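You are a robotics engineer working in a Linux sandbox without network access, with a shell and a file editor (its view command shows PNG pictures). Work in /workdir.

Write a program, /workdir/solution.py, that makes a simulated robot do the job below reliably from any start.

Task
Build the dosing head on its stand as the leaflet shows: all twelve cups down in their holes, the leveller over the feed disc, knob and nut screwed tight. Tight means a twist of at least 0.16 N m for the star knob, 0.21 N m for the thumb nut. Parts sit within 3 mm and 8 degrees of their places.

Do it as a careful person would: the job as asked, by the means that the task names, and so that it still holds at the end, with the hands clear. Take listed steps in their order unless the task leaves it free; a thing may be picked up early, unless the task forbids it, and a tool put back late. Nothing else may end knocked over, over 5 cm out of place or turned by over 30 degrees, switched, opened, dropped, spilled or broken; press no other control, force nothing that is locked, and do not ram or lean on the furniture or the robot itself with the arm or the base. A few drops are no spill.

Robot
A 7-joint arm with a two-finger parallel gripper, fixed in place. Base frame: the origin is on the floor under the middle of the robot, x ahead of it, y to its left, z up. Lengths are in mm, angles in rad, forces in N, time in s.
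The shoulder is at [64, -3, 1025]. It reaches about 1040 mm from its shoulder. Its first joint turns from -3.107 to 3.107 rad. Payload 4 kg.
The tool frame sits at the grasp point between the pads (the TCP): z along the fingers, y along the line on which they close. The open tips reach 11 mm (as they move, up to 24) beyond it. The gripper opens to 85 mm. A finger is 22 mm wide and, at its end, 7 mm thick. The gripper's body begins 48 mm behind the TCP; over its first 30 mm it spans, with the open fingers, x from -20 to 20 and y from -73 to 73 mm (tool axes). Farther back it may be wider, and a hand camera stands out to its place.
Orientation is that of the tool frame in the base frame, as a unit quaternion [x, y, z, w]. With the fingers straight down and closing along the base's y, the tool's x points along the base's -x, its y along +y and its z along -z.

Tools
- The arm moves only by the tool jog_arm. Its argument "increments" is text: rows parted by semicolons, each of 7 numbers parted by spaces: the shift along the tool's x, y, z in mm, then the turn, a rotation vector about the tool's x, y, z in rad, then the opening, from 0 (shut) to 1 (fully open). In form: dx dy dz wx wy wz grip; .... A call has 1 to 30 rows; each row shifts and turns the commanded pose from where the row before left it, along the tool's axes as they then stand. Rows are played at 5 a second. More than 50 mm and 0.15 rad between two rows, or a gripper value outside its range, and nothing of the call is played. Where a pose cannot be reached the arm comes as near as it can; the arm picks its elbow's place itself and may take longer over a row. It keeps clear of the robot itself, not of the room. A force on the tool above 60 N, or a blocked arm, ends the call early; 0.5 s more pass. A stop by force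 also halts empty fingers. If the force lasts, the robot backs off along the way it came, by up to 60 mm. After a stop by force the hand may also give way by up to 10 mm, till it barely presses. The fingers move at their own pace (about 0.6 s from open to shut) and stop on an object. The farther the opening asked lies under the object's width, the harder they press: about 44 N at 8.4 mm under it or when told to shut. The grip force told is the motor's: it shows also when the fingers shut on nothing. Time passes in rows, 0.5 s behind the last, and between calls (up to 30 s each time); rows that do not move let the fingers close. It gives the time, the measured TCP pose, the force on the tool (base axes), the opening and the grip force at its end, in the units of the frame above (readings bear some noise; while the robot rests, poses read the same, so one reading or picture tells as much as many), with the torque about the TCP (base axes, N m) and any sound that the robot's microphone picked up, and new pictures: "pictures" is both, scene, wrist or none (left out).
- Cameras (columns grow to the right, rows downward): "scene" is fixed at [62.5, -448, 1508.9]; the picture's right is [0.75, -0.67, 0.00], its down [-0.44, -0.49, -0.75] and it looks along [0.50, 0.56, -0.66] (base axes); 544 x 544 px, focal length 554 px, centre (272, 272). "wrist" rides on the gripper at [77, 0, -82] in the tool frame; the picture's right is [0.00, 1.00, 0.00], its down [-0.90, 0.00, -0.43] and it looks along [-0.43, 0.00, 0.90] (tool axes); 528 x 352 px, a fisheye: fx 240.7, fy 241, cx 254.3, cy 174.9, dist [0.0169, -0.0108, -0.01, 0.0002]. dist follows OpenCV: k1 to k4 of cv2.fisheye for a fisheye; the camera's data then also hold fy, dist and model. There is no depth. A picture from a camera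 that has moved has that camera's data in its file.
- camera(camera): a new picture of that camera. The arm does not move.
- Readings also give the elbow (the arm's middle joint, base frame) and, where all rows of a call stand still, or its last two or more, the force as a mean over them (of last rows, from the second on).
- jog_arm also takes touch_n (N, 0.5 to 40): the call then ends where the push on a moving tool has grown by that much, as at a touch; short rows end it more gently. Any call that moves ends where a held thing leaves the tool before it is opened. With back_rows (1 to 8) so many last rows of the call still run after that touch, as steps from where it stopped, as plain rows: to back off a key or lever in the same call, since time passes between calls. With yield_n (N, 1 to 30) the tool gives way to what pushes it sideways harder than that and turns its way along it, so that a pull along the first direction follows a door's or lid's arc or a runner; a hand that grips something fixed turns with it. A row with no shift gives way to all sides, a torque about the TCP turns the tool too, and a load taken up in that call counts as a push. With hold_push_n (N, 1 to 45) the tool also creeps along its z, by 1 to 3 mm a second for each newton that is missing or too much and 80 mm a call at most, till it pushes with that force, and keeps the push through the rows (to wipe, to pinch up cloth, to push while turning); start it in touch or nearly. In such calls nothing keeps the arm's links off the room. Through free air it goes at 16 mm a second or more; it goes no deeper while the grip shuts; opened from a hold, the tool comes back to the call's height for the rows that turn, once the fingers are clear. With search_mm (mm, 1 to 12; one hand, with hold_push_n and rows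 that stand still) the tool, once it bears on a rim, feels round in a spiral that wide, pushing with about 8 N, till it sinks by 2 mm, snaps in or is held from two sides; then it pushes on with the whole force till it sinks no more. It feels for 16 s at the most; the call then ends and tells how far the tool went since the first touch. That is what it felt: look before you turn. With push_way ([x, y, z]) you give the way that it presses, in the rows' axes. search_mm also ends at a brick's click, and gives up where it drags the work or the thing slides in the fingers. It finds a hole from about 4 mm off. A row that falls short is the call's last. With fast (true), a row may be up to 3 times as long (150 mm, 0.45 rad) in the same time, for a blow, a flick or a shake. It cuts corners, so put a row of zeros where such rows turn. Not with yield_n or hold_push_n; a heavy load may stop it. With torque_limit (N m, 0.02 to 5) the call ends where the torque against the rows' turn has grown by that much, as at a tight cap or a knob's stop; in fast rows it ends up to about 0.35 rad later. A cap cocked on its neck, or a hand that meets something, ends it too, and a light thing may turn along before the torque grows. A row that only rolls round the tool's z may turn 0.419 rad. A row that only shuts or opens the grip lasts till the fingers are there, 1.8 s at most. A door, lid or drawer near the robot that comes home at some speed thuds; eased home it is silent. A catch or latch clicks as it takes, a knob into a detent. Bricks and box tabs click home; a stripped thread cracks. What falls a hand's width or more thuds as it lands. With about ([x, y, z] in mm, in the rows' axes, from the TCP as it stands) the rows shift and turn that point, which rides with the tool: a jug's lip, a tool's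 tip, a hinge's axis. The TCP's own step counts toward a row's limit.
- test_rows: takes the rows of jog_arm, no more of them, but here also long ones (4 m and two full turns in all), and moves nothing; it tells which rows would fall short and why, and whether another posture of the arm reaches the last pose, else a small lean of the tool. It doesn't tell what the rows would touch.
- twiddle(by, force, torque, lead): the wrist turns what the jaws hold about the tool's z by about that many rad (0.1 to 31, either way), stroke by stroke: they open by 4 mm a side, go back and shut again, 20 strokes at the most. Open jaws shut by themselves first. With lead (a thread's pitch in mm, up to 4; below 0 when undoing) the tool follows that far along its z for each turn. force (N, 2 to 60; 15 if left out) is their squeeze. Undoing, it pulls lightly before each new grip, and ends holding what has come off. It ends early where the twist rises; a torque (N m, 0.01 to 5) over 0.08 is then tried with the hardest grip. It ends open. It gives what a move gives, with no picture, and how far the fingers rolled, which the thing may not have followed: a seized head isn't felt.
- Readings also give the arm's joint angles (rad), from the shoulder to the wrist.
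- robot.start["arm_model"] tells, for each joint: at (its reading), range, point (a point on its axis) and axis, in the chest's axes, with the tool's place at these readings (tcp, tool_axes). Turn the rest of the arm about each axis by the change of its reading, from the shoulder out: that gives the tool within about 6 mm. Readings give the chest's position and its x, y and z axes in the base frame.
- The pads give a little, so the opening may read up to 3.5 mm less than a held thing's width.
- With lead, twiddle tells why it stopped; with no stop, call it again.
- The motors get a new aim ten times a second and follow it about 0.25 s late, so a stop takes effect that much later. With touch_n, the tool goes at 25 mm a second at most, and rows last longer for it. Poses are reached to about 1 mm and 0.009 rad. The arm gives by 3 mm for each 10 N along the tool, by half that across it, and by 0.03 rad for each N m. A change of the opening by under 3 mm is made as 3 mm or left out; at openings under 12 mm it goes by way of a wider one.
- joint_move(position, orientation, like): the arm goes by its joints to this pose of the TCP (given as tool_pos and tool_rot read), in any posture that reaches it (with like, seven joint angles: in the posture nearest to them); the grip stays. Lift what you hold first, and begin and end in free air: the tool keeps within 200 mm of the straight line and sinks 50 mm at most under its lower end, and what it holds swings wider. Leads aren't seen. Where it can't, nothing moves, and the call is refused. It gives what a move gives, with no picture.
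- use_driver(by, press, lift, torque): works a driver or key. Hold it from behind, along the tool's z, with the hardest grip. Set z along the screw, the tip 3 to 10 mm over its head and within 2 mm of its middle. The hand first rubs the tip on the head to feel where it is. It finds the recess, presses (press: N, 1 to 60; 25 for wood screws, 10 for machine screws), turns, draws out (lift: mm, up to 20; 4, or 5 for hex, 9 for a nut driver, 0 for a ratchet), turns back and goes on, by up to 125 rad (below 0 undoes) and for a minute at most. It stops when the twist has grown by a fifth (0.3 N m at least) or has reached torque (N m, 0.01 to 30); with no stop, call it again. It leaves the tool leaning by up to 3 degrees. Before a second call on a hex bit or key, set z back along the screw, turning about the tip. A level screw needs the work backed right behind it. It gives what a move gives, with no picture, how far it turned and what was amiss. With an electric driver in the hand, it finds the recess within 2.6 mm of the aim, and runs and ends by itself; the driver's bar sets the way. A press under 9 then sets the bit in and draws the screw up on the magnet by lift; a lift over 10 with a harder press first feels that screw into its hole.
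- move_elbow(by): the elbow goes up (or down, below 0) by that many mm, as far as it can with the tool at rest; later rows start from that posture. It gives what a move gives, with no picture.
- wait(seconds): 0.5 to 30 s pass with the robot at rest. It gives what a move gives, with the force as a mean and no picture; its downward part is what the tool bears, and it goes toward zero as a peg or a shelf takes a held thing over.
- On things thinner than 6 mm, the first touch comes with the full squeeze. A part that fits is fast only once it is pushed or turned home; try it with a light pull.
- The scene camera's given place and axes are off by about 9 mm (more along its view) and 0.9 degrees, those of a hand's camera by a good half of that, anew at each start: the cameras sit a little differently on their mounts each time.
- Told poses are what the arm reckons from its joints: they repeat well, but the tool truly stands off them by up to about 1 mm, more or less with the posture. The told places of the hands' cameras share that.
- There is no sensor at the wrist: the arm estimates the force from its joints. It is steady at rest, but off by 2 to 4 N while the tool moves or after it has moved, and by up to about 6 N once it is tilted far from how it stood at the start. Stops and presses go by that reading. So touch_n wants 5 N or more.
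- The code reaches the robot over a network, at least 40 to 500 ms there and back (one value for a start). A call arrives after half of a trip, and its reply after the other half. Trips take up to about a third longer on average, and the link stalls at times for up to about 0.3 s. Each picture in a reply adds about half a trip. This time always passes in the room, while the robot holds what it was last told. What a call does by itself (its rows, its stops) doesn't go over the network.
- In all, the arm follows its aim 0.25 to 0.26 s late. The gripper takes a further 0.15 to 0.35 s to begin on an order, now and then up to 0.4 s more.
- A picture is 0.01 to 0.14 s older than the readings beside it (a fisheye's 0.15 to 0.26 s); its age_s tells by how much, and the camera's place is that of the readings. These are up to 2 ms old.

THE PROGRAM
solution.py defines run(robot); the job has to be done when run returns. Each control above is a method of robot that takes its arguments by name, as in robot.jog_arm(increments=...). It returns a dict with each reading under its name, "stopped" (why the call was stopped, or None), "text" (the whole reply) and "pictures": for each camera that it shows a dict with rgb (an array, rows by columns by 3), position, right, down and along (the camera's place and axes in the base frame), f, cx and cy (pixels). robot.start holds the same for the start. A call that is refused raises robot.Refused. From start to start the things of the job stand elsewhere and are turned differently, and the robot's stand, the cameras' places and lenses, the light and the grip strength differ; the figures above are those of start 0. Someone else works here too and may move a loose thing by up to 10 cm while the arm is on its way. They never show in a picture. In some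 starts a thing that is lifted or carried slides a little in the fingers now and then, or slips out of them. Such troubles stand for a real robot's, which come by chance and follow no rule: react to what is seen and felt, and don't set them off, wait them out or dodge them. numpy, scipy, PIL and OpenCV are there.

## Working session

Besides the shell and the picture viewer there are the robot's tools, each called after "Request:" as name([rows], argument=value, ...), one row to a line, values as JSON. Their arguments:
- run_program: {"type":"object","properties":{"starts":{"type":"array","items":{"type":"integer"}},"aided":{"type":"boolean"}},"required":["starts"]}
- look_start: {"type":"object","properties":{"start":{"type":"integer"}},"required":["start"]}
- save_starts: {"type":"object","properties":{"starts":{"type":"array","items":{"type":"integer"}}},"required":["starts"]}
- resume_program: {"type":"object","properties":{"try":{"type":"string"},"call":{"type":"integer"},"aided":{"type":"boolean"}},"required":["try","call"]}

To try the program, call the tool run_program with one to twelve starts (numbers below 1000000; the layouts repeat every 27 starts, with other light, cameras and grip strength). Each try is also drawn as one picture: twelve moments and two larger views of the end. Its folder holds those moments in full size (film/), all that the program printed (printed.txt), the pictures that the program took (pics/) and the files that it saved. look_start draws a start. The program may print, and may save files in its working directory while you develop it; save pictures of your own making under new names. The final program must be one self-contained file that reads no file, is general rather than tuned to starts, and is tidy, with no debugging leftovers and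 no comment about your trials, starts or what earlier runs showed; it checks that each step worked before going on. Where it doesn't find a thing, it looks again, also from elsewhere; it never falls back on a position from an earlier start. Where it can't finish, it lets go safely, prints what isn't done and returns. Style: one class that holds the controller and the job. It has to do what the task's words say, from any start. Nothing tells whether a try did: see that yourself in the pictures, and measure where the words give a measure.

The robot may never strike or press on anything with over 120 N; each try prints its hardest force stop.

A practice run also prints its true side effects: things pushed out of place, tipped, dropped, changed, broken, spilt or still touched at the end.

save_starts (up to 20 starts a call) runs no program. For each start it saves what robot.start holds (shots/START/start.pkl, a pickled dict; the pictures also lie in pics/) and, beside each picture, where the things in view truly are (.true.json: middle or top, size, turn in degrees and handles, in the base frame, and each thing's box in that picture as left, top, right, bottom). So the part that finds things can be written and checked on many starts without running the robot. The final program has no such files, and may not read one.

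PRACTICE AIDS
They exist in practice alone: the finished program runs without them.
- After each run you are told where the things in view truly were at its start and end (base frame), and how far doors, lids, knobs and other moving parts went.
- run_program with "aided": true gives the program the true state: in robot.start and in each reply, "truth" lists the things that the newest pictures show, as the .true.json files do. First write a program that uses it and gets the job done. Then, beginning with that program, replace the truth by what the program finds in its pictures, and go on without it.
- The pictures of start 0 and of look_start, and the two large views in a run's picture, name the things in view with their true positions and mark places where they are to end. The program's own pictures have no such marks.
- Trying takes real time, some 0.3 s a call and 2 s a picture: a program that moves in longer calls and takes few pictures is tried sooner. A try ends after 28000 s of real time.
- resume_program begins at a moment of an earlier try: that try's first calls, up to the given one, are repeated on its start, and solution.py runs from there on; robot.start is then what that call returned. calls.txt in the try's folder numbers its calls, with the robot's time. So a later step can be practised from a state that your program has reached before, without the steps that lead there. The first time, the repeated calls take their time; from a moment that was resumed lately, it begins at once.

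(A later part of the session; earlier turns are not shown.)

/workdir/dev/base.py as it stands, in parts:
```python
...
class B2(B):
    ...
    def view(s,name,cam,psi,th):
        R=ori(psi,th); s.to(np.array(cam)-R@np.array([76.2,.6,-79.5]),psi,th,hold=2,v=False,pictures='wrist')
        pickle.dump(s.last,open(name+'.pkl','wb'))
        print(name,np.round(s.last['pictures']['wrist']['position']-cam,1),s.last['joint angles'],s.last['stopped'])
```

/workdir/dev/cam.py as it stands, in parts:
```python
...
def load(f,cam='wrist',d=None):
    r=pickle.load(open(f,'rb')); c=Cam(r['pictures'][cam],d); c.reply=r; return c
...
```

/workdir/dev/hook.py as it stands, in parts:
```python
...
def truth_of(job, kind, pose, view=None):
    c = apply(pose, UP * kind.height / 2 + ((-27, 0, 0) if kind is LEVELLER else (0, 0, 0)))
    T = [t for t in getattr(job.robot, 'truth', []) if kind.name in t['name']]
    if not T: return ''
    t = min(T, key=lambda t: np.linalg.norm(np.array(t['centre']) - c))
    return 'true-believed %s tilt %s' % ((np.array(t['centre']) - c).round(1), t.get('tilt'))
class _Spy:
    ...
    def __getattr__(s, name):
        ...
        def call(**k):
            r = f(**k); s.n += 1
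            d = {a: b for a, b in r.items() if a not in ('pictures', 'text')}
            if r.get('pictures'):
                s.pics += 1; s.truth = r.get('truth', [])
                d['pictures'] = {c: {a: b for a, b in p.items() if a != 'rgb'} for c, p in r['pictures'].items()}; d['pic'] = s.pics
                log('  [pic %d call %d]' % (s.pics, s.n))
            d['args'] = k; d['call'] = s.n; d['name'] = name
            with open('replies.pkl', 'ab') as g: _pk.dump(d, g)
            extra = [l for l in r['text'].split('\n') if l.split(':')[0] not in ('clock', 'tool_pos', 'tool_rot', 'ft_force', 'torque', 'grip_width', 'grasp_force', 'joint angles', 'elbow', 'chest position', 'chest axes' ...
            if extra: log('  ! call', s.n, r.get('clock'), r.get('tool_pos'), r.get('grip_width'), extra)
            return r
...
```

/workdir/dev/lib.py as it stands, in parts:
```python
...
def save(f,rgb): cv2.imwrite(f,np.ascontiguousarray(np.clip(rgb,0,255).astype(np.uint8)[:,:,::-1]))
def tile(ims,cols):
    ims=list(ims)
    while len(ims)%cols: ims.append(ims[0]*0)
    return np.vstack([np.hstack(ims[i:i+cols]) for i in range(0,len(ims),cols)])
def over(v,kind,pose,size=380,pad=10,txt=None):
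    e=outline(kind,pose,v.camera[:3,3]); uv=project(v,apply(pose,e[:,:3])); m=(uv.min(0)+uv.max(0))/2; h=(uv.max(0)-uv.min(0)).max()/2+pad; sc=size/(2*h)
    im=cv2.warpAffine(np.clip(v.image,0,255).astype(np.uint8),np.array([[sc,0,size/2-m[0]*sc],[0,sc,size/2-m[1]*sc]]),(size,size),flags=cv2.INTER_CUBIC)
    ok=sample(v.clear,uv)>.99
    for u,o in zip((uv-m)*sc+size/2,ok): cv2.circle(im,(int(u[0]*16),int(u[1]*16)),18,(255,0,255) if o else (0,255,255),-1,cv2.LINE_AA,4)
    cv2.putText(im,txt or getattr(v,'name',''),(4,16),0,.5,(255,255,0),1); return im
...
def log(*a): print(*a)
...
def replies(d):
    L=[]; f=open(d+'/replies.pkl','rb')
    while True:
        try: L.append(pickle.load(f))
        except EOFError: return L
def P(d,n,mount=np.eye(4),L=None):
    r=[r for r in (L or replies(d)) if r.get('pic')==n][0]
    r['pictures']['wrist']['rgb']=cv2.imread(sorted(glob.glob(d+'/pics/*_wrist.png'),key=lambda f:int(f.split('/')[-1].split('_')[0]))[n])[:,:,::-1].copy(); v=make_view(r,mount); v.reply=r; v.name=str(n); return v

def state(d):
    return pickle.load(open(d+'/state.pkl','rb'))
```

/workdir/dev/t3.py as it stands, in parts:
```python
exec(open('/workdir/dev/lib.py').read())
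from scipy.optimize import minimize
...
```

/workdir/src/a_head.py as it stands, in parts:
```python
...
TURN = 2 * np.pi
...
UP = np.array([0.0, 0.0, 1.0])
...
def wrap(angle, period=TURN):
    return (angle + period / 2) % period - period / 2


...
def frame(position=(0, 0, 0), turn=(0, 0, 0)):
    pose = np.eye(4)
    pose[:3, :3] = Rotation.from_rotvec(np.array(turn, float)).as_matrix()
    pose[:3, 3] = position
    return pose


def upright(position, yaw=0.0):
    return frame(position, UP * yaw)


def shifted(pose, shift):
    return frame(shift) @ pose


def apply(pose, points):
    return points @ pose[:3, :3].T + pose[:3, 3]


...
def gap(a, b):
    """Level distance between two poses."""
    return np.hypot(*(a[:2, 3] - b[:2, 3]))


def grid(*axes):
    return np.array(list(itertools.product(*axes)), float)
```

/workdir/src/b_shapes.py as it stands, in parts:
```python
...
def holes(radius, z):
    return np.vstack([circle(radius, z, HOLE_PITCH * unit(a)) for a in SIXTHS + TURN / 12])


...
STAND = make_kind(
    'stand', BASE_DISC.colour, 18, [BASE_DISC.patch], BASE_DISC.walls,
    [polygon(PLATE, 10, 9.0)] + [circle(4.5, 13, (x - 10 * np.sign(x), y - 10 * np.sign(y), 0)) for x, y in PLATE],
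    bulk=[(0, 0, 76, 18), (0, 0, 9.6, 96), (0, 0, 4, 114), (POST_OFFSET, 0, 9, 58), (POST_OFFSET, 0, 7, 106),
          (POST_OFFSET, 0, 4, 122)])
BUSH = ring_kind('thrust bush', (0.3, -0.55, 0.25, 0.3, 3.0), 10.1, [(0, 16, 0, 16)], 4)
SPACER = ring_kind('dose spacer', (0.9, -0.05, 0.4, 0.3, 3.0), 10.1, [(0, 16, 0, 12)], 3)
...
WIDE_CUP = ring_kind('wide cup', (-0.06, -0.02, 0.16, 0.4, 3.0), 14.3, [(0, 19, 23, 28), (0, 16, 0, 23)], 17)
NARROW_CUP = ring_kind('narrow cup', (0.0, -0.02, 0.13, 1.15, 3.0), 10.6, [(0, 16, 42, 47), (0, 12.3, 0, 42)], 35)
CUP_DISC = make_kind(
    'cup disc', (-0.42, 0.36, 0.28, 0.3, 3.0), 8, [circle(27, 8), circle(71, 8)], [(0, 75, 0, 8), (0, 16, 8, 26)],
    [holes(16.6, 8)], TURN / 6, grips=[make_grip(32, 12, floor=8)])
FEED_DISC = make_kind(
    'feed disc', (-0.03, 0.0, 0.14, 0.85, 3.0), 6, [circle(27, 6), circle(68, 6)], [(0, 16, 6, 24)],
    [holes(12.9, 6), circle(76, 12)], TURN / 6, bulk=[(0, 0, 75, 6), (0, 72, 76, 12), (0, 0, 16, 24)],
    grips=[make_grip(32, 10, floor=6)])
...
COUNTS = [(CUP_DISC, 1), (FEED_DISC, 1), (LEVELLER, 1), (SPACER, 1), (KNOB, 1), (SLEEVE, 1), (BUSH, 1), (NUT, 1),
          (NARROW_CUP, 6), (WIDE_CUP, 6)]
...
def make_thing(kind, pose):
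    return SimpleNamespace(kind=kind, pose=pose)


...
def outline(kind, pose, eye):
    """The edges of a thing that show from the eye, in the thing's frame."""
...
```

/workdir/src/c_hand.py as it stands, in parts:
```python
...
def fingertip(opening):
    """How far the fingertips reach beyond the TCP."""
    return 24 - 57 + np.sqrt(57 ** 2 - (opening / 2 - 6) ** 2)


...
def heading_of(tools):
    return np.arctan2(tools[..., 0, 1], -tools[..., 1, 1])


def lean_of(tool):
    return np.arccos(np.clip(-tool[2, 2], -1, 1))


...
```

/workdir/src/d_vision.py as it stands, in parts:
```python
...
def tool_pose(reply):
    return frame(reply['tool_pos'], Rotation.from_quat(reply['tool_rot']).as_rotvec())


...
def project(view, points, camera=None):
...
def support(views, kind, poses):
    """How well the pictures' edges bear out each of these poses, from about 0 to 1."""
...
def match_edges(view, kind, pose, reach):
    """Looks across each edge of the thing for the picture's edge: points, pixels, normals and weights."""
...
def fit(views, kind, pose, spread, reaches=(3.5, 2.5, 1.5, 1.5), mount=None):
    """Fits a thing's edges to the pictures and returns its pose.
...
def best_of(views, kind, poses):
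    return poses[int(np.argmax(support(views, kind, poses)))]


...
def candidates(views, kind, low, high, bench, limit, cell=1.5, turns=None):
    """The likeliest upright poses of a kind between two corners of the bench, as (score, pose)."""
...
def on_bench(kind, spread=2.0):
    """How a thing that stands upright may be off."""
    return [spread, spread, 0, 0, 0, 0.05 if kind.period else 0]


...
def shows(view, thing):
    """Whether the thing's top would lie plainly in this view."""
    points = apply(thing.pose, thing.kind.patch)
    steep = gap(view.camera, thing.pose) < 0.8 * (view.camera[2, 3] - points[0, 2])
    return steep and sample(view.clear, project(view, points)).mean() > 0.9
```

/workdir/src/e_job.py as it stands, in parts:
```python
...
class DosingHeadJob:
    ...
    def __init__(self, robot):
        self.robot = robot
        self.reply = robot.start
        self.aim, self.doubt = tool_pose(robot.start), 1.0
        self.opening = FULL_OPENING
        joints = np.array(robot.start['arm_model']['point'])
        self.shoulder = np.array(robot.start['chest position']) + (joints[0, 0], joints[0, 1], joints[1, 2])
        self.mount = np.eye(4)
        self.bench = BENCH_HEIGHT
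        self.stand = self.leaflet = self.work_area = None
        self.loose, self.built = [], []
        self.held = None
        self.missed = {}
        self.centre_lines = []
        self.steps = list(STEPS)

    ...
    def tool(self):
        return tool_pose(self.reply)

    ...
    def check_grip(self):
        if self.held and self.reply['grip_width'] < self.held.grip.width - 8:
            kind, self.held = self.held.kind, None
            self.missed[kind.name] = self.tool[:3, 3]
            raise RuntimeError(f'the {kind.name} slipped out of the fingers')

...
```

```bash
cd /workdir && for s in 1 11; do echo == $s; grep -E '^(hold|STEP|disc|grasp|lowered)' runs/014_start$s/log.txt | sed 's/STEP/\nS/' | tr '\n' ' ' | sed 's/ S /\n/g; s/true-believed/T/g; s/lowered/L/g' | sed -E 's/(\.[0-9]{2})[0-9]+/\1/g; s/ +/ /g; s/grasp \[[^]]*\]/g/' | cut -c1-260 ; echo; done; python3 - <<'E'
exec(open('/workdir/dev/lib.py').read())
L=replies('runs/014_start1'); print([r for r in L if r.get('truth')][30]['truth'][0])
E
```

```text
== 1

thrust bush 70.9 g [-4.46 -0.11 23.78] [0.92] 30.4 hold [0.85] 0.88 [-0.23 -0.29 0.13] 0.85 [-3.67 0.71 0.16] [ 0.22 -0.09] T [ 0.2 -0.3 0.5] tilt 0 -0.39 L 0.1 0.0 
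cup disc 119.3 g [-5.41 0.04 23.96] [0.89] 31.7 hold [0.64] 0.95 [-0.24 0.23 -3.93] 0.95 [-0.24 0.21 -4.11] [ 0.01 -0.01] T [-0.1 -0.5 -5.3] tilt 0 -0.52 L 1.9 0.0 disc [564.86 260.91] -30.14 [0.85] 
wide cup 178.7 g [-3.96 0.57 22.97] [0.8] 37.8 hold [0.83] 0.83 [-0.36 0.18 0.68] 0.88 [-0.22 0.31 2.81] [-0. 0.] T [-0.1 0.1 0.7] tilt 0 -0.27 disc [565.48 260.45] -30.11 [0.89] L 9.2 8.9 
wide cup 215.7 g [-3.54 -0.28 22.78] [0.59] 36.8 hold [0.74] 0.75 [-0.17 0.07 0.12] 0.82 [ 0.09 -0.41 1.33] [ 0.01 -0.02] T [ 0.8 -1.3 1. ] tilt 0 -1.05 disc [564.88 259.98] -30.12 [0.88] L 8.6 8.5 
wide cup 251.7 g [-2.35 0.15 22.99] [0.62] 37.8 hold [0.84] 0.86 [-0.17 -0.07 0.4 ] 0.82 [3.01 0.99 2.65] [-0.05 -0.01] T [1.9 0.1 0.4] tilt 0 0.26 disc [564.45 260.27] -29.08 [0.39] L 22.4 7.7 hold [0.75] 0.74 [-0.15 -0.12 -0.39] 0.74 [2.09 0.97 1.32] [-0.06 
wide cup 303.6 g [-0.37 0.24 23. ] [0.66] 37.8 hold [0.8] 0.81 [-0.01 0.11 0.03] 0.84 [ 0.07 -0.59 0.01] [-0.01 0.04] T [-0.4 0.7 0.4] tilt 0 1.58 disc [565.79 260.3 ] -29.15 [0.86] L 6.7 6.0 
wide cup 339.1 g [-0.41 0.33 22.71] [0.68] 37.8 hold [0.76] 0.77 [-0.16 0.07 -0.04] 0.76 [-0.8 -0.07 -1.5 ] [-0.02 -0.01] T [1.3 0.4 0. ] tilt 0 0.52 disc [565.32 259.92] -29.24 [0.85] L 10.6 11.1 
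wide cup 374.4 g [-0.07 0.48 22.8 ] [0.72] 36.8 hold [0.84] 0.84 [0.13 0.09 0.07] 0.86 [0.2 0.53 1.16] [-0. 0.03] T [-0.3 1. 0.3] tilt 0 1.57 disc [565.85 260.59] -29.39 [0.85] L 22.0 11.0 L 10.2 11.0 
dose spacer 425.3 g [-3.74 0.14 24.5 ] [0.91] 30.4 hold [0.65] 0.86 [-0.35 -0.39 2.29] 0.87 [ 0.19 -0.1 3.09] [-0.08 -0.08] T [-0.5 -0.4 3.1] tilt 2 0.79 L 0.1 0.0 
feed disc 467.2 g [-0.14 0.1 23.81] [0.81] 31.7 hold [0.66] 0.78 [0.46 0.33 2.01] 0.77 [0.73 0.54 2.46] [-0. -0.] T [0.2 0.8 0.1] tilt 0 0.53 L 1.9 0.0 disc [564.8 260.23] 90.28 [0.82] 
narrow cup 500.2 g [-3.37 0.44 23.66] [0.67] 30.7 hold [0.5] 0.55 [ 0.13 0.1 -0.39] 0.63 [-5.66 -9.77 -2.38] [0.12 0.2 ] T [0.8 1.6 0.9] tilt 0 1.05 disc [564.8 258.91] 90.42 [0.47] L 9.2 9.5 
narrow cup 536.6 g [-0.11 -0.07 22.7 ] [0.62] 31.7 hold [0.58] 0.6 [ 0.07 0.09 -0.1 ] 0.57 [ 2.24 1.35 -8.82] [-0.14 -0.06] T [1.7 0.5 0. ] tilt 0 0.39 disc [563.74 260.3 ] 90.08 [0.8] L 13.6 14.0 
narrow cup 573.1 g [-0.31 0.39 23.21] [0.7] 31.7 hold [0.61] 0.6 [-0.08 0.06 0.37] 0.59 [-1.27 -0.74 -2.11] [-0.01 -0. ] T [1.1 0.9 0.9] tilt 0 0.53 disc [565.03 260.38] 89.43 [0.7] L 15.5 13.5 
narrow cup 605.0 g [-0.07 0.15 23.51] [0.71] 31.7 hold [0.65] 0.65 [-0.03 -0.03 0.66] 0.66 [-0.64 -0.31 -0.3 ] [-0. 0.01] T [1.1 0.8 1.1] tilt 0 0.39 disc [564.7 260.09] 89.40 [0.63] L 16.0 13.3 L 11.9 13.3 
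narrow cup 655.7 g [-0.61 -0.07 22.9 ] [0.67] 31.4 hold [0.71] 0.74 [ 0.12 0.1 -0.48] 0.77 [0.28 0.35 0.21] [0.01 0.02] T [0. 1.6 0. ] tilt 0 1.44 disc [566.14 260.56] 89.49 [0.68] L 40.5 13.9 L 15.5 13.9 
narrow cup 704.6 g [-0.96 -0.12 23.61] [0.67] 30.7 hold [0.65] 0.67 [-0.14 -0.21 0.3 ] 0.67 [-0.7 -0.18 -0.76] [-0.01 0.01] T [ 1.1 -0.4 0.3] tilt 0 -0.39 disc [565.12 260.66] 89.02 [0.7] L 15.6 13.3 
star knob 738.0 g [-0.33 0.11 22.71] [0.67] 38.1 hold [0.69] 0.7 [ 0.05 -0.06 0.13] 0.68 [3.15 1.61 2.91] [-0.06 -0.04] 0.51 L 16.0 0.0 L 8.0 0.0 
post sleeve 988.3 g [-0.59 0.1 23.51] [0.81] 22.1 hold [0.51] 0.79 [0.06 0.1 1.05] 0.81 [-0.18 1.07 -0.55] [-0.01 0.02] -1.3 L 0.7 0.0 
leveller 1024.8 g [-0.63 -0.03 23.61] [0.83] 16.0 hold [0.64] 0.76 [ 0.2 0.09 -0.96] 0.85 [0.44 3.7 2.39] [ 0. -0.] 1.57 L 35.2 0.0 L 0.5 0.0 
thumb nut 1067.1 g [-0.28 0.26 23.6 ] [0.67] 30.1 hold [0.58] 0.6 [-0.12 -0.03 0.5 ] 0.79 [1.19 0.37 1.37] [-0.1 -0.03] 0.26 L 16.1 0.0 L 7.8 0.0 

== 11

thrust bush 69.5 g [-5.1 1.07 24.3 ] [0.91] 32.0 hold [0.82] 0.88 [-0.32 0.01 0.38] 0.88 [-3.7 1.35 1.33] [ 0.22 -0.09] T [0.3 1.6 0.3] tilt 1 -0.4 L 0.3 0.0 
cup disc 115.2 g [-4.18 0.7 23.6 ] [0.91] 31.6 hold [0.9] 0.92 [ 0.15 -0.03 1.44] 0.92 [ 0.16 -0.03 1.58] [0. 0.01] T [-0.3 0.7 0.3] tilt 0 1.17 L 1.2 0.0 disc [665.04 159.07] 89.83 [0.82] 
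wide cup 147.1 g [-4.81 0.97 22.86] [0.81] 37.6 hold [0.88] 0.85 [ 0.3 -0.08 -0.17] 0.86 [ 0.58 -0.19 0.54] [-0.01 -0. ] T [1.5 0.6 0.9] tilt 0 -0.39 disc [664.84 159.07] 89.84 [0.87] L 9.2 9.3 
wide cup 182.2 g [-2.28 1.14 22.79] [0.59] 37.6 hold [0.78] 0.79 [-0.26 -0.11 -0.05] 0.8 [1.97 0.86 0.03] [-0.08 -0.03] T [1.3 1.7 0.8] tilt 0 0.27 disc [664.62 159.01] 90.55 [0.45] L 20.2 8.0 hold [0.75] 0.74 [-0.17 -0.19 -0.3 ] 0.79 [1.71 0.71 0.4 ] [-0.06 -
wide cup 220.1 g [-0.31 0.86 21.78] [0.64] 36.4 hold [0.68] 0.68 [-0.08 -0.13 -0.02] 0.73 [-1.45 -1.15 -1.91] [0.03 0.03] T [0.7 1.7 0.5] tilt 0 0.52 disc [665.61 158.93] 91.34 [0.83] L 7.7 7.2 
wide cup 254.3 g [-0.39 1.07 23.08] [0.67] 37.6 hold [0.79] 0.79 [-0.07 0.06 0.21] 0.81 [-0.32 -1.27 -0.51] [0.01 0.04] T [-1. 1.9 0.4] tilt 0 1.57 disc [666.81 159.55] 90.27 [0.88] L 21.8 5.9 L 10.1 5.9 L 6.2 5.9 
wide cup 307.0 g [-0.02 1.26 22.48] [0.74] 37.6 hold [0.73] 0.73 [-0.02 -0.08 -0.19] 0.74 [ 0.19 1.45 -8.51] [-0.1 -0.14] T [ 0.4 1.9 -0. ] tilt 0 0.78 disc [665.85 158.82] 90.45 [0.6] L 10.9 11.5 
wide cup 339.1 g [-0.77 0.96 22.88] [0.64] 37.2 hold [0.77] 0.76 [0. 0.03 0.25] 0.81 [-0.56 1.09 -0.45] [ 0.02 -0.03] T [ 1.8 -0.8 0.3] tilt 0 -1.18 disc [665.64 159.25] 90.47 [0.49] L 22.7 10.9 L 10.5 10.9 
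dose spacer 384.9 g [-0.25 1.12 22.78] [0.86] 30.4 hold [0.76] 0.76 [-0. 0.01 -0.08] 0.85 [-0.52 -2.5 -2.74] [0.02 0.08] T [-0.8 1.3 0.1] tilt 0 1.44 L 2.1 0.0 
feed disc 418.7 g [ 0.48 1.1 23.48] [0.8] 32.0 hold [0.71] 0.79 [0.5 0.41 1.94] 0.79 [0.66 0.5 2.26] [-0. -0.] T [-0.1 2.1 0.7] tilt 0 0.4 L 1.7 0.0 disc [664.96 158.89] 90.22 [0.83] 
narrow cup 452.3 g [-0. 0.84 23.38] [0.68] 31.6 hold [0.66] 0.68 [-0.07 0.15 0.34] 0.68 [-1. 0.08 -0.49] [ 0.01 -0. ] T [0.4 1.9 1.1] tilt 0 0.26 disc [665.16 158.71] 90.40 [0.77] L 13.1 13.3 
narrow cup 485.4 g [-0.39 0.15 22.98] [0.72] 31.2 hold [0.54] 0.6 [-0.13 0.39 -0.07] 0.65 [-0.23 0.95 1.03] [ 0.02 -0. ] T [1.1 2.6 0.8] tilt 1 0.4 disc [665.1 159. ] 89.42 [0.78] L 15.8 13.7 
narrow cup 520.4 g [ 0.07 1.1 23.18] [0.66] 31.2 hold [0.54] 0.62 [-0.26 -0.11 1.1 ] 0.63 [ 1.76 -1.23 -7.65] [-0.14 0.06] T [1.2 0.7 0.4] tilt 0 -0.4 disc [663.94 159.78] 90.24 [0.83] L 15.0 13.5 
narrow cup 552.0 g [-0.2 0.87 23.38] [0.76] 31.2 hold [0.49] 0.55 [-0.06 0.14 0.53] 0.62 [ 4.73 -1.9 -5.37] [-0.16 0.06] T [0.8 0.8 0.4] tilt 0 -0.39 disc [664.57 158.78] 90.42 [0.84] L 15.9 13.4 hold [0.54] 0.57 [ 0.11 -0.03 -0.63] 0.6 [-2.47 1.14 -1.94] [ 0.
narrow cup 661.7 g [-0.12 0.82 23.28] [0.73] 31.6 hold [0.64] 0.64 [ 0.05 -0.05 -0.01] 0.59 [ 2.77 0.76 -10.38] [-0.15 -0.07] T [0.6 1.8 0.9] tilt 0 0.39 disc [664.85 157.57] 89.48 [0.87] L 15.8 13.5 
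narrow cup 692.4 g [-0.33 1.11 23.18] [0.69] 31.6 hold [0.56] 0.6 [ 0.24 -0.04 -0.26] 0.63 [1.63 0.77 3.18] [0.02 0.01] T [1.7 2.3 0.6] tilt 0 0.52 disc [664.82 158.92] 90.64 [0.7] L 15.5 13.6 
star knob 722.7 g [-1.74 0.66 22.88] [0.64] 38.0 hold [0.71] 0.71 [ 0.15 -0.08 0.12] 0.73 [3.23 1.34 3.4 ] [-0.02 -0.01] 0.52 L 15.1 0.0 L 6.7 0.0 
post sleeve 968.6 g [ 0.22 0.93 23.58] [0.79] 21.6 hold [0.84] 0.86 [-0.03 0.02 0.52] 0.87 [-0. -0.38 -0.84] [-0.01 0.06] -1.44 L 0.9 0.0 
leveller 1006.2 g [-3.99 1.78 14.8 ] [0.95] 76.8 hold [0.8] 0.84 [-0.04 -0.24 0.2 ] 0.87 [-2. 1.84 1.06] [ 0.12 -0.13] -0.91 grasp [ 0.14 -0.32 23.88] [-0.26 1.15 23.88] [0.84] 16.0 hold [0.75] 0.77 [ 0.04 -0. 0.53] 0.88 [-0.03 3.23 3.58] [0.01 0. ] 1.58 L 36.
thumb nut 1076.0 g [-0.33 0.82 23.48] [0.64] 29.2 hold [0.62] 0.61 [-0.03 -0.08 0.2 ] 0.87 [ 0.03 -0.23 -0.43] [-0.08 -0.01] 0.13 hold [0.88] 0.9 [ 0.09 0.06 -0.12] 0.89 [1.28 0.25 1.14] [ 0. -0.] 0.13 L 9.0 0.0 

{'name': 'thrust bush', 'centre': [374.0, 365.0, 748.0], 'size': [32.0, 30.0, 16.0], 'yaw': 171.0, 'tilt': 0, 'foot_top_z': [740.0, 756.0]}
```

```bash
cd /workdir && cat > dev/ba.py <<'E'
exec(open('/workdir/dev/lib.py').read())
import scipy.sparse as sp, scipy.sparse.linalg as sl
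K={k.name:k for k in (BUSH,SPACER,WIDE_CUP,NARROW_CUP,CUP_DISC,FEED_DISC)}
def tops(k):
    if k is CUP_DISC: return [holes(16.6,8)]
    if k is FEED_DISC: return [holes(12.9,6)]
    e=k.edges[k.edges[:,2]==k.face]; r=np.hypot(e[:,0],e[:,1]); return [e[r>r.mean()],e[r<r.mean()]]
def ba(d):
    L=replies(d); mount=state(d)['mount']; obs=[]; keys={}
    for r in L:
        if not r.get('pic'): continue
        v=P(d,r['pic'],mount,L)
        for t in r['truth']:
            k=K.get(t['name'])
            if not k or t['tilt'] or abs(t['foot_top_z'][0]-740)>.6: continue
            if v.opening<k.grips[0].width+3 and np.hypot(*(np.array(t['centre'][:2])-v.tool[:2,3]))<30: continue
            p=upright((*t['centre'][:2],740),np.radians(t['yaw'] or 0))
            if gap(v.camera,p)>0.9*(v.camera[2,3]-740-k.face): continue
            if k.period: p=best_of([v],k,[p@upright((0,0,0),a) for a in (0,TURN/12)])
            p=best_of([v],k,[shifted(p,s) for s in grid(np.arange(-3,3.1),np.arange(-3,3.1),[0])]); p=fit([v],k,p,on_bench(k))
            if support([v],k,p)[0]<.55: continue
            key=(k.name,)+tuple(t['centre']); keys.setdefault(key,len(keys))
            for j,e in enumerate(tops(k)):
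                m=SimpleNamespace(**{**vars(k),'edges':e,'walls':k.walls if k.period else []})
                pts,found,nor,w=match_edges(v,m,p,1.5)
                ee=outline(m,p,v.camera[:3,3]); ee=ee[:len(e)] if not k.period else ee; keep=ee[:,2]==k.face
                pts,found,nor,w,ee=pts[:len(ee)][keep],found[:len(ee)][keep],nor[:len(ee)][keep],w[:len(ee)][keep],ee[keep]
                rad=np.stack([ee[:,4],-ee[:,3],0*ee[:,0]],1)@p[:3,:3].T
                obs.append((v,r['pic'],keys[key],(k.name,j),apply(p,pts)+np.array([*t['centre'][:2],0])-p[:3,3]*(1,1,0),rad,found,nor,w*(min(1,40/len(w)))))
    rk=sorted({o[3] for o in obs}); pics=sorted({o[1] for o in obs}); n0=6+len(rk); n1=n0+2*len(keys); N=n1+3*len(pics)
    sig=np.r_[5,5,10,.01,.01,.01,[1]*len(rk),[1.5]*(2*len(keys)),[.4]*(3*len(pics))]; x=np.zeros(N)
    for it in range(4):
        H=np.diag(1/sig**2); g=-x/sig**2
        for v,pic,ki,rkey,pts,rad,found,nor,w in obs:
            idx=np.r_[0:6,6+rk.index(rkey),n0+2*ki,n0+2*ki+1,n1+3*pics.index(pic)+np.arange(3)]
            def f(y): return ((project(v,pts+rad*y[6]+(y[7],y[8],0)+y[9:12],v.told@mount@frame(y[:3],y[3:6]))-found)*nor).sum(1)
            y=x[idx]; e=f(y); J=np.stack([(f(y+np.eye(12)[i]*sig[idx][i]*1e-3)-e)/(sig[idx][i]*1e-3) for i in range(12)],1)
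            W=w/(1+(e/(1.5 if it<2 else .6))**2)/.7**2; H[np.ix_(idx,idx)]+=(J.T*W)@J; g[idx]-=(J.T*W)@e
        x+=np.linalg.solve(H,g)
    C=np.sqrt(np.diag(np.linalg.inv(H))); new=mount@frame(x[:3],x[3:6])
    v=obs[0][0]; ct=np.linalg.inv(v.tool)@v.told
    print(d,len(obs),'dmount',x[:3],x[3:6]*1000,'+-',C[:3],C[3:6]*1000,'camera moves (tool axes)',((ct@new)-(ct@mount))[:3,3])
    print('   radii',{f'{a[:6]}{b}':round(float(x[6+i]),2) for i,(a,b) in enumerate(rk)},'mean seen-true',x[n0:n1].reshape(-1,2).mean(0))
    pickle.dump(new,open(d+'/mount_ba.pkl','wb'))
for d in sys.argv[1:]: ba(d)
E
(python3 dev/ba.py runs/013_start0 runs/014_start1 runs/014_start2 & python3 dev/ba.py runs/014_start3 runs/014_start11; wait) 2>&1 | tail -30
```

```text
runs/014_start3 197 dmount [-0.46  1.48  1.14] [ 7.12  1.11 -0.07] +- [0.16 0.17 0.11] [0.62 0.46 0.31] camera moves (tool axes) [-1.82 -0.48  0.38]
   radii {'cup di0': -0.06, 'dose s0': -0.15, 'dose s1': -0.36, 'feed d0': -0.28, 'narrow0': 0.06, 'narrow1': -0.44, 'thrust0': -0.24, 'thrust1': -0.26, 'wide c0': -0.26, 'wide c1': -0.37} mean seen-true [-0.28 -0.24]
runs/014_start11 248 dmount [-0.91  0.05  1.11] [2.62 1.76 1.76] +- [0.12 0.14 0.09] [0.54 0.37 0.27] camera moves (tool axes) [-0.54 -0.91  0.97]
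   radii {'cup di0': -0.04, 'dose s0': -0.13, 'dose s1': -0.29, 'feed d0': -0.09, 'narrow0': 0.11, 'narrow1': -0.5, 'thrust0': -0.16, 'thrust1': -0.07, 'wide c0': -0.31, 'wide c1': -0.3} mean seen-true [ 0.1  -0.48]
runs/013_start0 207 dmount [-0.91  0.91  0.63] [4.21 1.36 1.13] +- [0.15 0.15 0.1 ] [0.51 0.41 0.28] camera moves (tool axes) [-1.1  -0.9   0.17]
   radii {'cup di0': -0.0, 'dose s0': -0.17, 'dose s1': -0.13, 'feed d0': -0.05, 'narrow0': 0.04, 'narrow1': -0.36, 'thrust0': -0.12, 'thrust1': -0.06, 'wide c0': -0.21, 'wide c1': -0.2} mean seen-true [-0.1  -0.12]
runs/014_start1 225 dmount [-0.5  -0.4   1.14] [0.11 1.26 0.3 ] +- [0.14 0.15 0.1 ] [0.55 0.42 0.28] camera moves (tool axes) [-0.14 -0.5   1.21]
   radii {'cup di0': -0.1, 'dose s0': 0.03, 'dose s1': -0.23, 'feed d0': -0.12, 'narrow0': 0.28, 'narrow1': -0.76, 'thrust0': -0.19, 'thrust1': -0.19, 'wide c0': -0.17, 'wide c1': -0.36} mean seen-true [0.05 0.77]
runs/014_start2 288 dmount [0.44 2.12 1.16] [ 8.41 -1.33  0.68] +- [0.13 0.15 0.1 ] [0.52 0.37 0.28] camera moves (tool axes) [-2.42  0.44  0.11]
   radii {'cup di0': -0.21, 'dose s0': -0.2, 'dose s1': -0.57, 'feed d0': -0.37, 'narrow0': 0.11, 'narrow1': -0.7, 'thrust0': -0.09, 'thrust1': -0.33, 'wide c0': -0.15, 'wide c1': -0.55} mean seen-true [-0.01 -0.1 ]
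```

```bash
cd /workdir && cat > dev/t4.py <<'E'
exec(open('/workdir/dev/lib.py').read())
ims=[]
for d in ['runs/013_start0','runs/014_start1','runs/014_start3']:
    L=replies(d); mount=pickle.load(open(d+'/mount_ba.pkl','rb')); st=state(d)['stand']; st[2,3]=740
    vs=[P(d,n,mount,L) for n in range(1,25)]
    near=[v for v in vs[:18] if gap(v.camera,st)<350]
    st=fit(near,STAND,st,[2,2,0,0,0,.01]); print(d,st[:3,3],[ (n+1,round(gap(v.camera,st)),round(v.camera[2,3]-740)) for n,v in enumerate(vs)][14:])
    for v in (vs[21],sorted(vs[:14],key=lambda v:abs(gap(v.camera,st)-260))[0]):
        im=over(v,STAND,st,760,2); ims.append(im)
save('v/a.png',tile(ims[:4],2))
E
python3 dev/t4.py
```

```text
runs/013_start0 [664.58 209.84 740.  ] [(15, 52, 255), (16, 80, 255), (17, 237, 253), (18, 238, 155), (19, 237, 130), (20, 24, 256), (21, 25, 263), (22, 215, 247), (23, 215, 152), (24, 215, 123)]
runs/014_start1 [565.13 260.64 740.  ] [(15, 42, 264), (16, 80, 264), (17, 202, 259), (18, 202, 163), (19, 202, 136), (20, 17, 261), (21, 18, 269), (22, 289, 261), (23, 288, 165), (24, 289, 283)]
runs/014_start3 [604.07 264.91 740.  ] [(15, 37, 263), (16, 70, 264), (17, 200, 256), (18, 201, 157), (19, 200, 132), (20, 16, 258), (21, 15, 264), (22, 243, 237), (23, 242, 144), (24, 241, 117)]
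```

View /workdir/v/a.png

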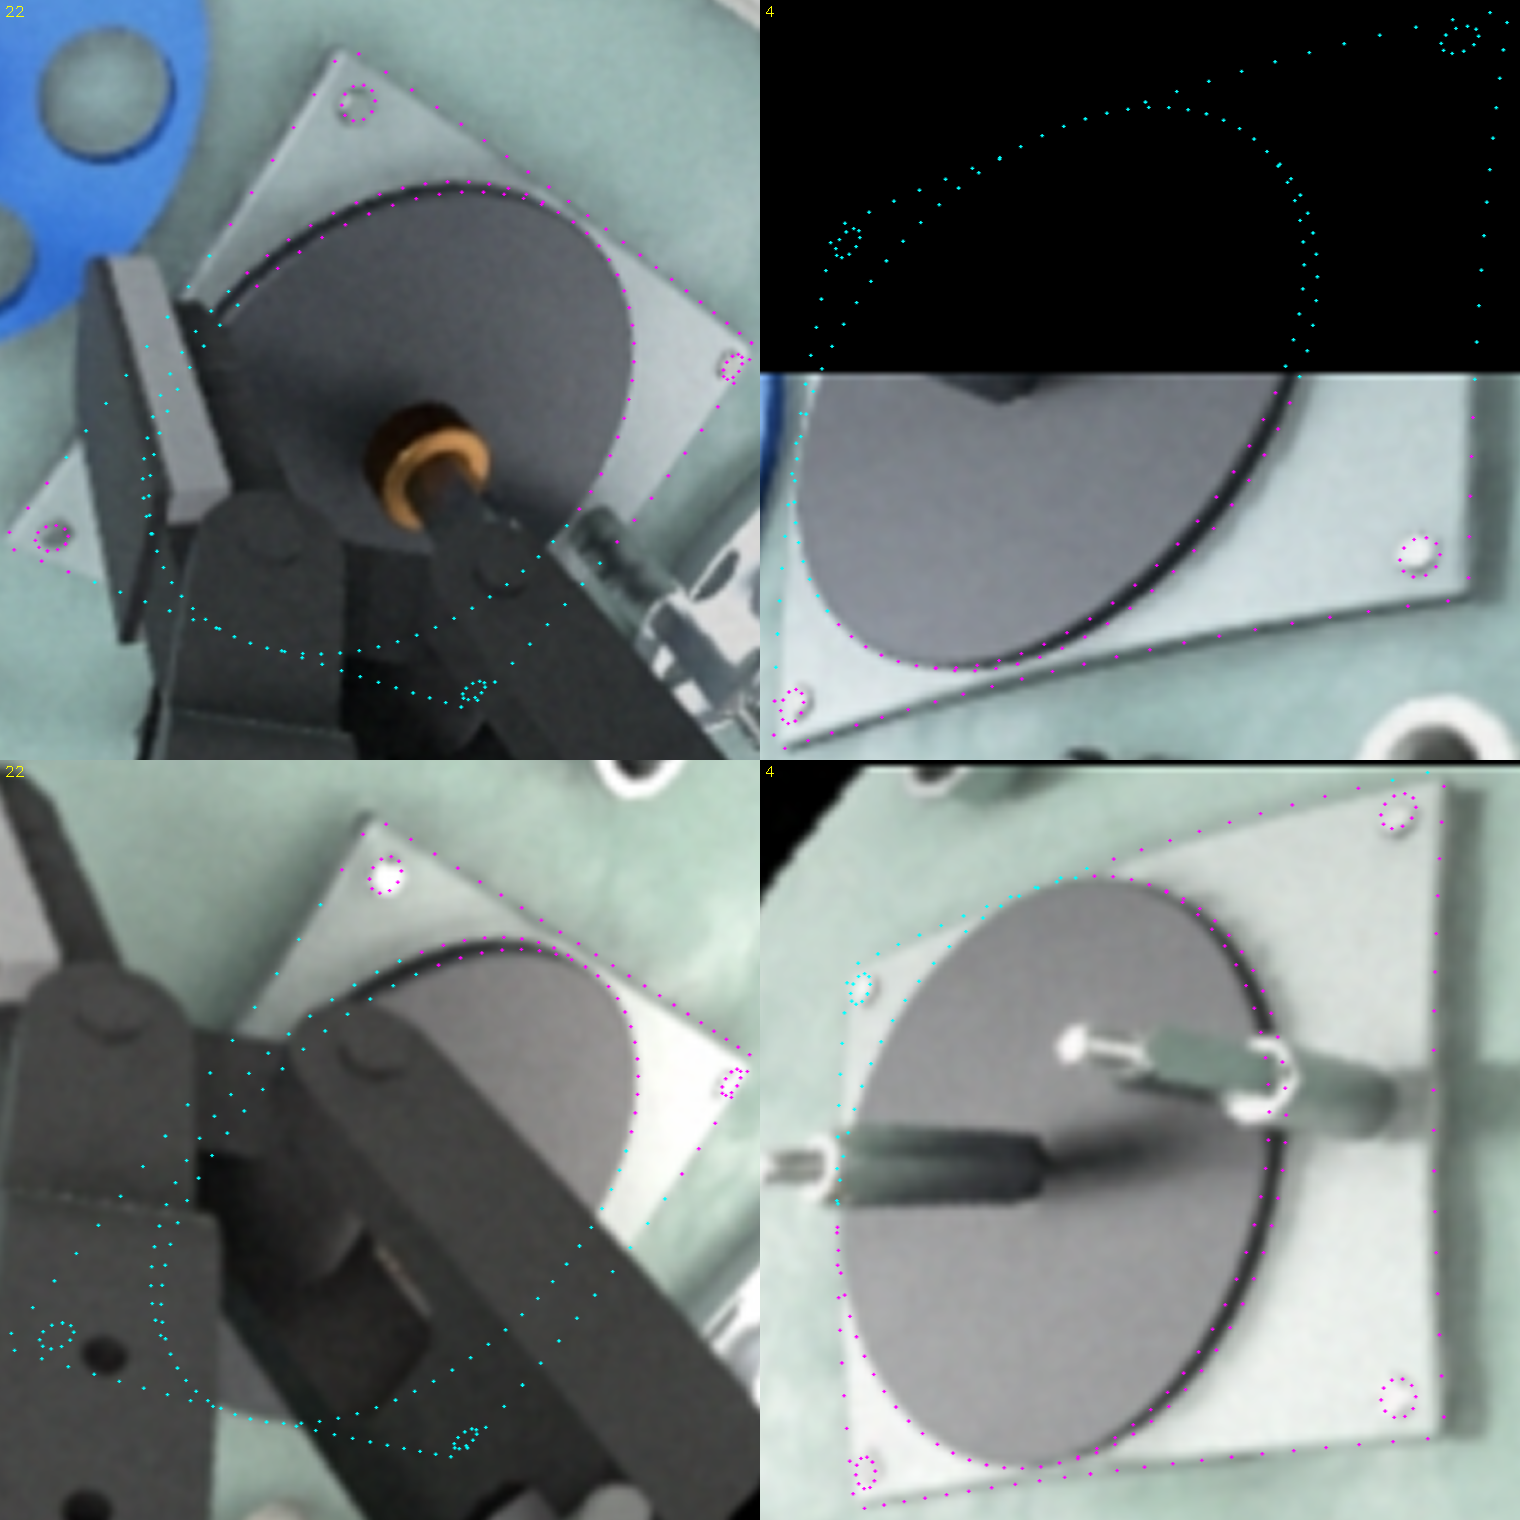

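```bash
cd /workdir && cat > dev/t5.py <<'E'
exec(open('/workdir/dev/lib.py').read())
from scipy.optimize import least_squares
K={k.name:k for k in (BUSH,SPACER,WIDE_CUP,NARROW_CUP,CUP_DISC,FEED_DISC)}
def sight(view,thing):
    kind=thing.kind
    if not shows(view,thing): return []
    pose=fit([view],kind,thing.pose,on_bench(kind),(2.5,1.5,1.5))
    if support([view],kind,pose)[0]<.55: return []
    point=apply(pose,UP*kind.face)
    return [SimpleNamespace(told=view.told,ray=apply(np.linalg.inv(view.camera),point),height=point[2],thing=thing)]
def refine(S,G=()):
    S=list(S)+list(G); n=len(S)-len(G)
    told,rays,heights=(np.array([getattr(s,a) for s in S]) for a in ('told','ray','height'))
    noise=.2+np.linalg.norm(rays,axis=1)/600
    w=np.array([[a.thing is b.thing for a in S[:n]] for b in S[:n]])/noise[:n]**2; w/=w.sum(1,keepdims=True)
    prior=np.array([5,5,10,.01,.01,.01])
    def errors(x):
        c=told@frame(*(x*prior).reshape(2,3)); r=np.einsum('nij,nj->ni',c[:,:3,:3],rays)
        p=c[:,:3,3]+r*((heights-c[:,2,3])/r[:,2])[:,None]
        return np.r_[((p[:n]-w@p[:n])/noise[:n,None])[:,:2].ravel(),[apply(np.linalg.inv(g.tool),q)[1]/.2 for g,q in zip(G,p[n:])],x]
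    r=least_squares(errors,np.zeros(6),loss='soft_l1'); return frame(*(r.x*prior).reshape(2,3)),np.std(r.fun)
def show(tag,m,ref,v):
    q=np.array([0,0,10.]); ct=np.linalg.inv(v.tool)@v.told; out=[]
    for q in (np.array([0,0,10.]),np.array([40,0,80.])):
        ray=apply(np.linalg.inv(ct@ref),q); c=ct@m; r=c[:3,:3]@ray; out.append((c[:3,3]+r*(q[2]-c[2,3])/r[2]-q)[:2])
    dd=np.linalg.inv(ref)@m; print('  ',tag,dd[:3,3],Rotation.from_matrix(dd[:3,:3]).as_rotvec()*1000,'seen off in hand / target',*out)
for d in sys.argv[1:]:
    L=replies(d); mount=state(d)['mount']; ref=pickle.load(open(d+'/mount_ba.pkl','rb')); things={}; S=[]; G=[]; marks={}
    for r in L:
        if not r.get('pic'): continue
        v=P(d,r['pic'],mount,L)
        for t in r['truth']:
            k=K.get(t['name'])
            if not k or t['tilt'] or abs(t['foot_top_z'][0]-740)>.6: continue
            held=v.opening<k.grips[0].width+3 and np.hypot(*(np.array(t['centre'][:2])-v.tool[:2,3]))<30
            p=upright((*t['centre'][:2],740),np.radians(t['yaw'] or 0))
            if k.period: p=best_of([v],k,[p@upright((0,0,0),a) for a in (0,TURN/12)])
            th=things.setdefault(tuple(t['centre']),make_thing(k,p))
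            if held:
                pose=fit([v],k,p,on_bench(k)); point=apply(pose,UP*k.face); G.append(SimpleNamespace(told=v.told,ray=apply(np.linalg.inv(v.camera),point),height=point[2],tool=v.tool,thing=None)); marks[len(G)]=len(S)
            elif r['pic']<=16 or np.hypot(*(np.array(t['centre'][:2])-v.tool[:2,3]))<150: S+=sight(v,th)
        if r['pic']==16: n16=len(S)
    print(d,n16,len(S),len(G)); show('stand',mount,ref,v)
    m,sd=refine(S[:n16]); show('survey %.2f'%sd,m,ref,v)
    m,sd=refine(S[:marks[3]]); show('3 picks %.2f'%sd,m,ref,v)
    m,sd=refine(S[:marks[3]],G[:3]); show('3 picks+G %.2f'%sd,m,ref,v)
    m,sd=refine(S); show('all %.2f'%sd,m,ref,v)
    m,sd=refine(S,G); show('all+G %.2f'%sd,m,ref,v); pickle.dump(m,open(d+'/mount_c.pkl','wb'))
E
(python3 dev/t5.py runs/013_start0 runs/014_start1 runs/014_start2 > v/o1.txt & python3 dev/t5.py runs/014_start3 runs/014_start11 > v/o2.txt; wait) 2>&1 | tail; cat v/o1.txt v/o2.txt
```

```text
runs/013_start0 36 76 16
   stand [ 0.91 -0.91 -0.63] [-4.21 -1.36 -1.13] seen off in hand / target [0.29 0.77] [0.37 0.65]
   survey 0.28 [ 0.62 -0.45  0.14] [-0.8  -0.76 -0.51] seen off in hand / target [0.51 0.56] [0.29 0.49]
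   3 picks 0.34 [-0.42 -0.53  0.12] [-1.6   1.95  0.09] seen off in hand / target [ 0.49 -0.21] [ 0.24 -0.11]
   3 picks+G 0.34 [-0.27 -0.54  0.11] [-1.68  1.56  0.01] seen off in hand / target [ 0.48 -0.09] [ 0.24 -0.02]
   all 0.38 [-0.11 -0.15  0.14] [-0.57  0.88  0.14] seen off in hand / target [ 0.16 -0.01] [0.02 0.04]
   all+G 0.48 [-0.15 -0.14  0.15] [-0.54  0.94  0.14] seen off in hand / target [ 0.15 -0.05] [0.02 0.  ]
runs/014_start1 43 87 16
   stand [ 0.51  0.4  -1.14] [-0.11 -1.26 -0.3 ] seen off in hand / target [-0.83  0.38] [-0.13  0.29]
   survey 0.36 [ 0.47 -0.03  0.27] [ 0.7  -1.19 -0.4 ] seen off in hand / target [0.22 0.34] [0.08 0.26]
   3 picks 0.36 [ 0.09 -0.4   0.22] [-0.75 -0.16 -0.06] seen off in hand / target [0.45 0.06] [0.22 0.06]
   3 picks+G 0.43 [ 0.21 -0.4   0.24] [-0.78 -0.44 -0.12] seen off in hand / target [0.45 0.15] [0.21 0.13]
   all 0.39 [-0.08 -0.42  0.17] [-1.11  0.48  0.08] seen off in hand / target [ 0.4  -0.03] [0.18 0.  ]
   all+G 0.59 [ 0.21 -0.41  0.18] [-1.17 -0.15  0.06] seen off in hand / target [0.39 0.18] [0.17 0.18]
runs/014_start2 41 92 16
   stand [-0.44 -2.13 -1.14] [-8.41  1.33 -0.68] seen off in hand / target [ 0.91 -0.26] [ 0.84 -0.24]
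   survey 0.36 [-0.85 -0.95 -0.08] [-2.31  2.31  0.11] seen off in hand / target [ 0.76 -0.56] [ 0.54 -0.44]
   3 picks 0.36 [-0.34 -1.01 -0.11] [-2.75  0.75 -0.29] seen off in hand / target [ 0.76 -0.23] [ 0.53 -0.22]
   3 picks+G 0.40 [-0.11 -0.96 -0.11] [-2.55  0.27 -0.45] seen off in hand / target [ 0.74 -0.06] [ 0.52 -0.08]
   all 0.37 [-0.31 -0.61  0.03] [-1.67  0.86 -0.19] seen off in hand / target [ 0.48 -0.19] [ 0.3  -0.16]
   all+G 0.53 [-0.45 -0.63  0.02] [-1.76  1.13 -0.08] seen off in hand / target [ 0.49 -0.31] [ 0.31 -0.26]
runs/014_start3 33 71 14
   stand [ 0.47 -1.48 -1.13] [-7.12 -1.11  0.07] seen off in hand / target [0.48 0.31] [0.56 0.28]
   survey 0.38 [ 0.36 -0.82  0.16] [-2.58 -0.79  0.39] seen off in hand / target [0.68 0.28] [0.34 0.27]
   3 picks 0.39 [-0.   -0.1   0.25] [-0.22  0.43  0.76] seen off in hand / target [0.16 0.04] [-0.   0.1]
   3 picks+G 0.38 [-0.08 -0.11  0.25] [-0.23  0.63  0.82] seen off in hand / target [ 0.17 -0.02] [0.01 0.06]
   all 0.41 [-0.09 -0.35  0.14] [-0.73  0.99  0.6 ] seen off in hand / target [0.36 0.02] [0.18 0.1 ]
   all+G 0.51 [-0.14 -0.35  0.14] [-0.74  1.1   0.62] seen off in hand / target [ 0.37 -0.02] [0.19 0.07]
runs/014_start11 37 90 15
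   stand [ 0.91 -0.05 -1.11] [-2.62 -1.76 -1.76] seen off in hand / target [-0.67  0.76] [-0.14  0.56]
   survey 0.37 [0.36 0.83 0.21] [3.27 0.06 0.13] seen off in hand / target [-0.47  0.36] [-0.31  0.38]
   3 picks 0.39 [ 0.08 -0.3   0.12] [-1.01  0.49 -0.  ] seen off in hand / target [0.25 0.14] [0.09 0.16]
   3 picks+G 0.46 [-0.3  -0.29  0.1 ] [-0.95  1.43  0.19] seen off in hand / target [ 0.24 -0.14] [ 0.1  -0.06]
   all 0.42 [-0.23 -0.31  0.09] [-0.82  1.27  0.09] seen off in hand / target [ 0.29 -0.09] [ 0.15 -0.02]
   all+G 0.49 [-0.36 -0.31  0.07] [-0.83  1.55  0.15] seen off in hand / target [ 0.27 -0.18] [ 0.15 -0.1 ]
```

```bash
cd /workdir && cat > dev/t6.py <<'E'
exec(open('/workdir/dev/lib.py').read())
for d in ['runs/014_start2','runs/014_start3']:
    L=replies(d); st=state(d)['stand']
    for i,r in enumerate(L):
        if r['args'].get('touch_n') and 29<r['grip_width']<33 and np.hypot(*(np.array(r['tool_pos'][:2])-st[:2,3]))>40 and np.hypot(*(np.array(r['tool_pos'][:2])-st[:2,3]))<65 and r['tool_pos'][2]<860:
            T=tool_pose(r); rel=T[:2,3]-st[:2,3]; b=np.arctan2(rel[1],rel[0])
            print(d[-7:],r['call'],r['tool_pos'],'tips',round(T[2,3]-fingertip(32)-740,1),'heading-rel',round(np.degrees(wrap(heading_of(T)-b))),'lean',round(lean_of(T),2),'dF',np.array(r['ft_force'])-L[i-1]['ft_force'],r['torque'],bool(r['stopped']),r['args']['touch_n'])
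E
python3 dev/t6.py
```

```text
_start2 239 [612.3, 209.5, 849.1] tips 86.0 heading-rel -157 lean 0.01 dF [-0.7  0.   1.1] [0.27, -0.5, 0.0] True 7
_start2 256 [640.5, 165.7, 849.8] tips 86.7 heading-rel 141 lean 0.01 dF [0.7 2.4 5.2] [-0.15, -0.44, 0.21] False 7
_start2 273 [692.0, 165.9, 849.7] tips 86.6 heading-rel 36 lean 0.0 dF [-1.5  0.8  1.8] [-0.13, -0.56, 0.07] False 7
_start2 274 [691.9, 165.8, 849.5] tips 86.4 heading-rel 36 lean 0.01 dF [-0.8 -0.2  1.6] [-0.14, -0.54, 0.04] False 13
_start2 276 [688.9, 165.8, 845.3] tips 82.2 heading-rel 39 lean 0.0 dF [ 0.   0.1 -2.3] [0.09, -0.55, 0.08] False 7
_start2 293 [640.4, 255.1, 850.1] tips 87.0 heading-rel -140 lean 0.01 dF [-1.3  0.2  3.8] [-0.01, -0.23, 0.18] False 7
_start2 294 [640.1, 255.0, 849.7] tips 86.6 heading-rel -141 lean 0.01 dF [-0.9 -0.8  1.4] [0.12, -0.22, 0.15] False 13
_start2 311 [691.3, 253.5, 849.5] tips 86.4 heading-rel -36 lean 0.01 dF [-1.7  0.9  2.9] [0.26, -0.34, 0.1] False 7
_start2 312 [691.0, 253.7, 849.4] tips 86.3 heading-rel -37 lean 0.01 dF [-0.4 -0.3  0.5] [0.26, -0.29, 0.15] False 13
_start2 317 [689.0, 253.3, 847.4] tips 84.3 heading-rel -39 lean 0.24 dF [ 0.   1.4 -2. ] [0.44, -0.17, 0.22] False 7
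_start2 318 [690.2, 252.6, 849.2] tips 86.1 heading-rel -37 lean 0.24 dF [-0.2 -0.1 -1.4] [0.33, -0.12, 0.15] False 7
_start2 335 [715.5, 209.9, 846.8] tips 83.7 heading-rel 22 lean 0.0 dF [-1.   1.8  0.5] [-0.35, -0.55, 0.13] False 7
_start3 227 [646.2, 254.2, 842.8] tips 79.7 heading-rel -1 lean 0.6 dF [ 0.7 -1.6  1. ] [0.08, -0.38, 0.51] False 7
_start3 244 [637.1, 297.4, 843.5] tips 80.4 heading-rel 8 lean 0.4 dF [-1.   0.4  1. ] [-0.05, -0.21, 0.21] False 7
_start3 261 [567.8, 229.1, 847.2] tips 84.1 heading-rel 158 lean 0.01 dF [0.6 1.3 0.7] [0.2, -0.12, 0.21] False 7
_start3 278 [554.6, 278.8, 849.4] tips 86.3 heading-rel -141 lean 0.0 dF [-1.5 -0.8  4.1] [0.14, -0.04, -0.01] False 7
_start3 295 [592.1, 314.2, 849.5] tips 86.4 heading-rel -36 lean 0.01 dF [-1.5  0.8  3. ] [0.06, -0.07, 0.21] False 7
_start3 312 [618.1, 215.2, 849.8] tips 86.7 heading-rel 142 lean 0.01 dF [-2.2  1.1  3.5] [-0.09, -0.16, 0.06] False 7
_start3 313 [617.9, 215.0, 849.7] tips 86.6 heading-rel 142 lean 0.0 dF [-0.4  0.5  2.4] [-0.2, -0.11, 0.01] False 13
```

```bash
cd /workdir && cat >> dev/lib.py <<'E'
def picks(d):
    """(kind name, [pic far, pic close, pic grasp]) from a run's log"""
    out=[]; pics=[]; name=None
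    for l in open(d+'/log.txt'):
        if l.startswith('STEP'): name=' '.join(l.split()[1:-1])
        if l.startswith('  [pic'): pics.append(int(l.split()[1]))
        if l.startswith('grasp'): out.append((name,pics[-3:]))
    return out
KINDS={k.name:k for k,_ in COUNTS}
E
cat > dev/t7.py <<'E'
exec(open('/workdir/dev/lib.py').read())
ims=[]
d=sys.argv[1]; L=replies(d); mount=pickle.load(open(d+'/mount_c.pkl','rb')); done=set()
for name,ps in picks(d)[::-1]:
    if name in done or name not in sys.argv[2].split(','): continue
    done.add(name); k=KINDS[name]; vs=[P(d,n,mount,L) for n in ps]
    c=min(candidates(vs[:1],k,vs[2].tool[:2,3]-50,vs[2].tool[:2,3]+50,740,3),key=lambda c:gap(c[1],vs[2].tool))[1]
    p=fit(vs[:2],k,c,on_bench(k)); print(name,apply(np.linalg.inv(vs[2].tool),p[:3,3]),[support([v],k,p) for v in vs])
    ims+=[over(v,k,p,380,4) for v in vs]
    hold=P(d,ps[2]+1,mount,L); ims.append(over(hold,k,hold.tool@np.linalg.inv(vs[2].tool)@p,380,4))
save('v/a.png',tile(ims,4))
E
python3 dev/t7.py runs/014_start3 'thumb nut,leveller,narrow cup,wide cup'
```

```text
thumb nut [ 0.61 -0.13 27.3 ] [array([0.92]), array([0.82]), array([0.65])]
leveller [-23.33   0.16  31.1 ] [array([0.89]), array([0.9]), array([0.89])]
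narrow cup [ 0.53  0.27 57.4 ] [array([0.93]), array([0.8]), array([0.71])]
wide cup [ 1.48 -0.19 39.3 ] [array([0.71]), array([0.64]), array([0.49])]
```

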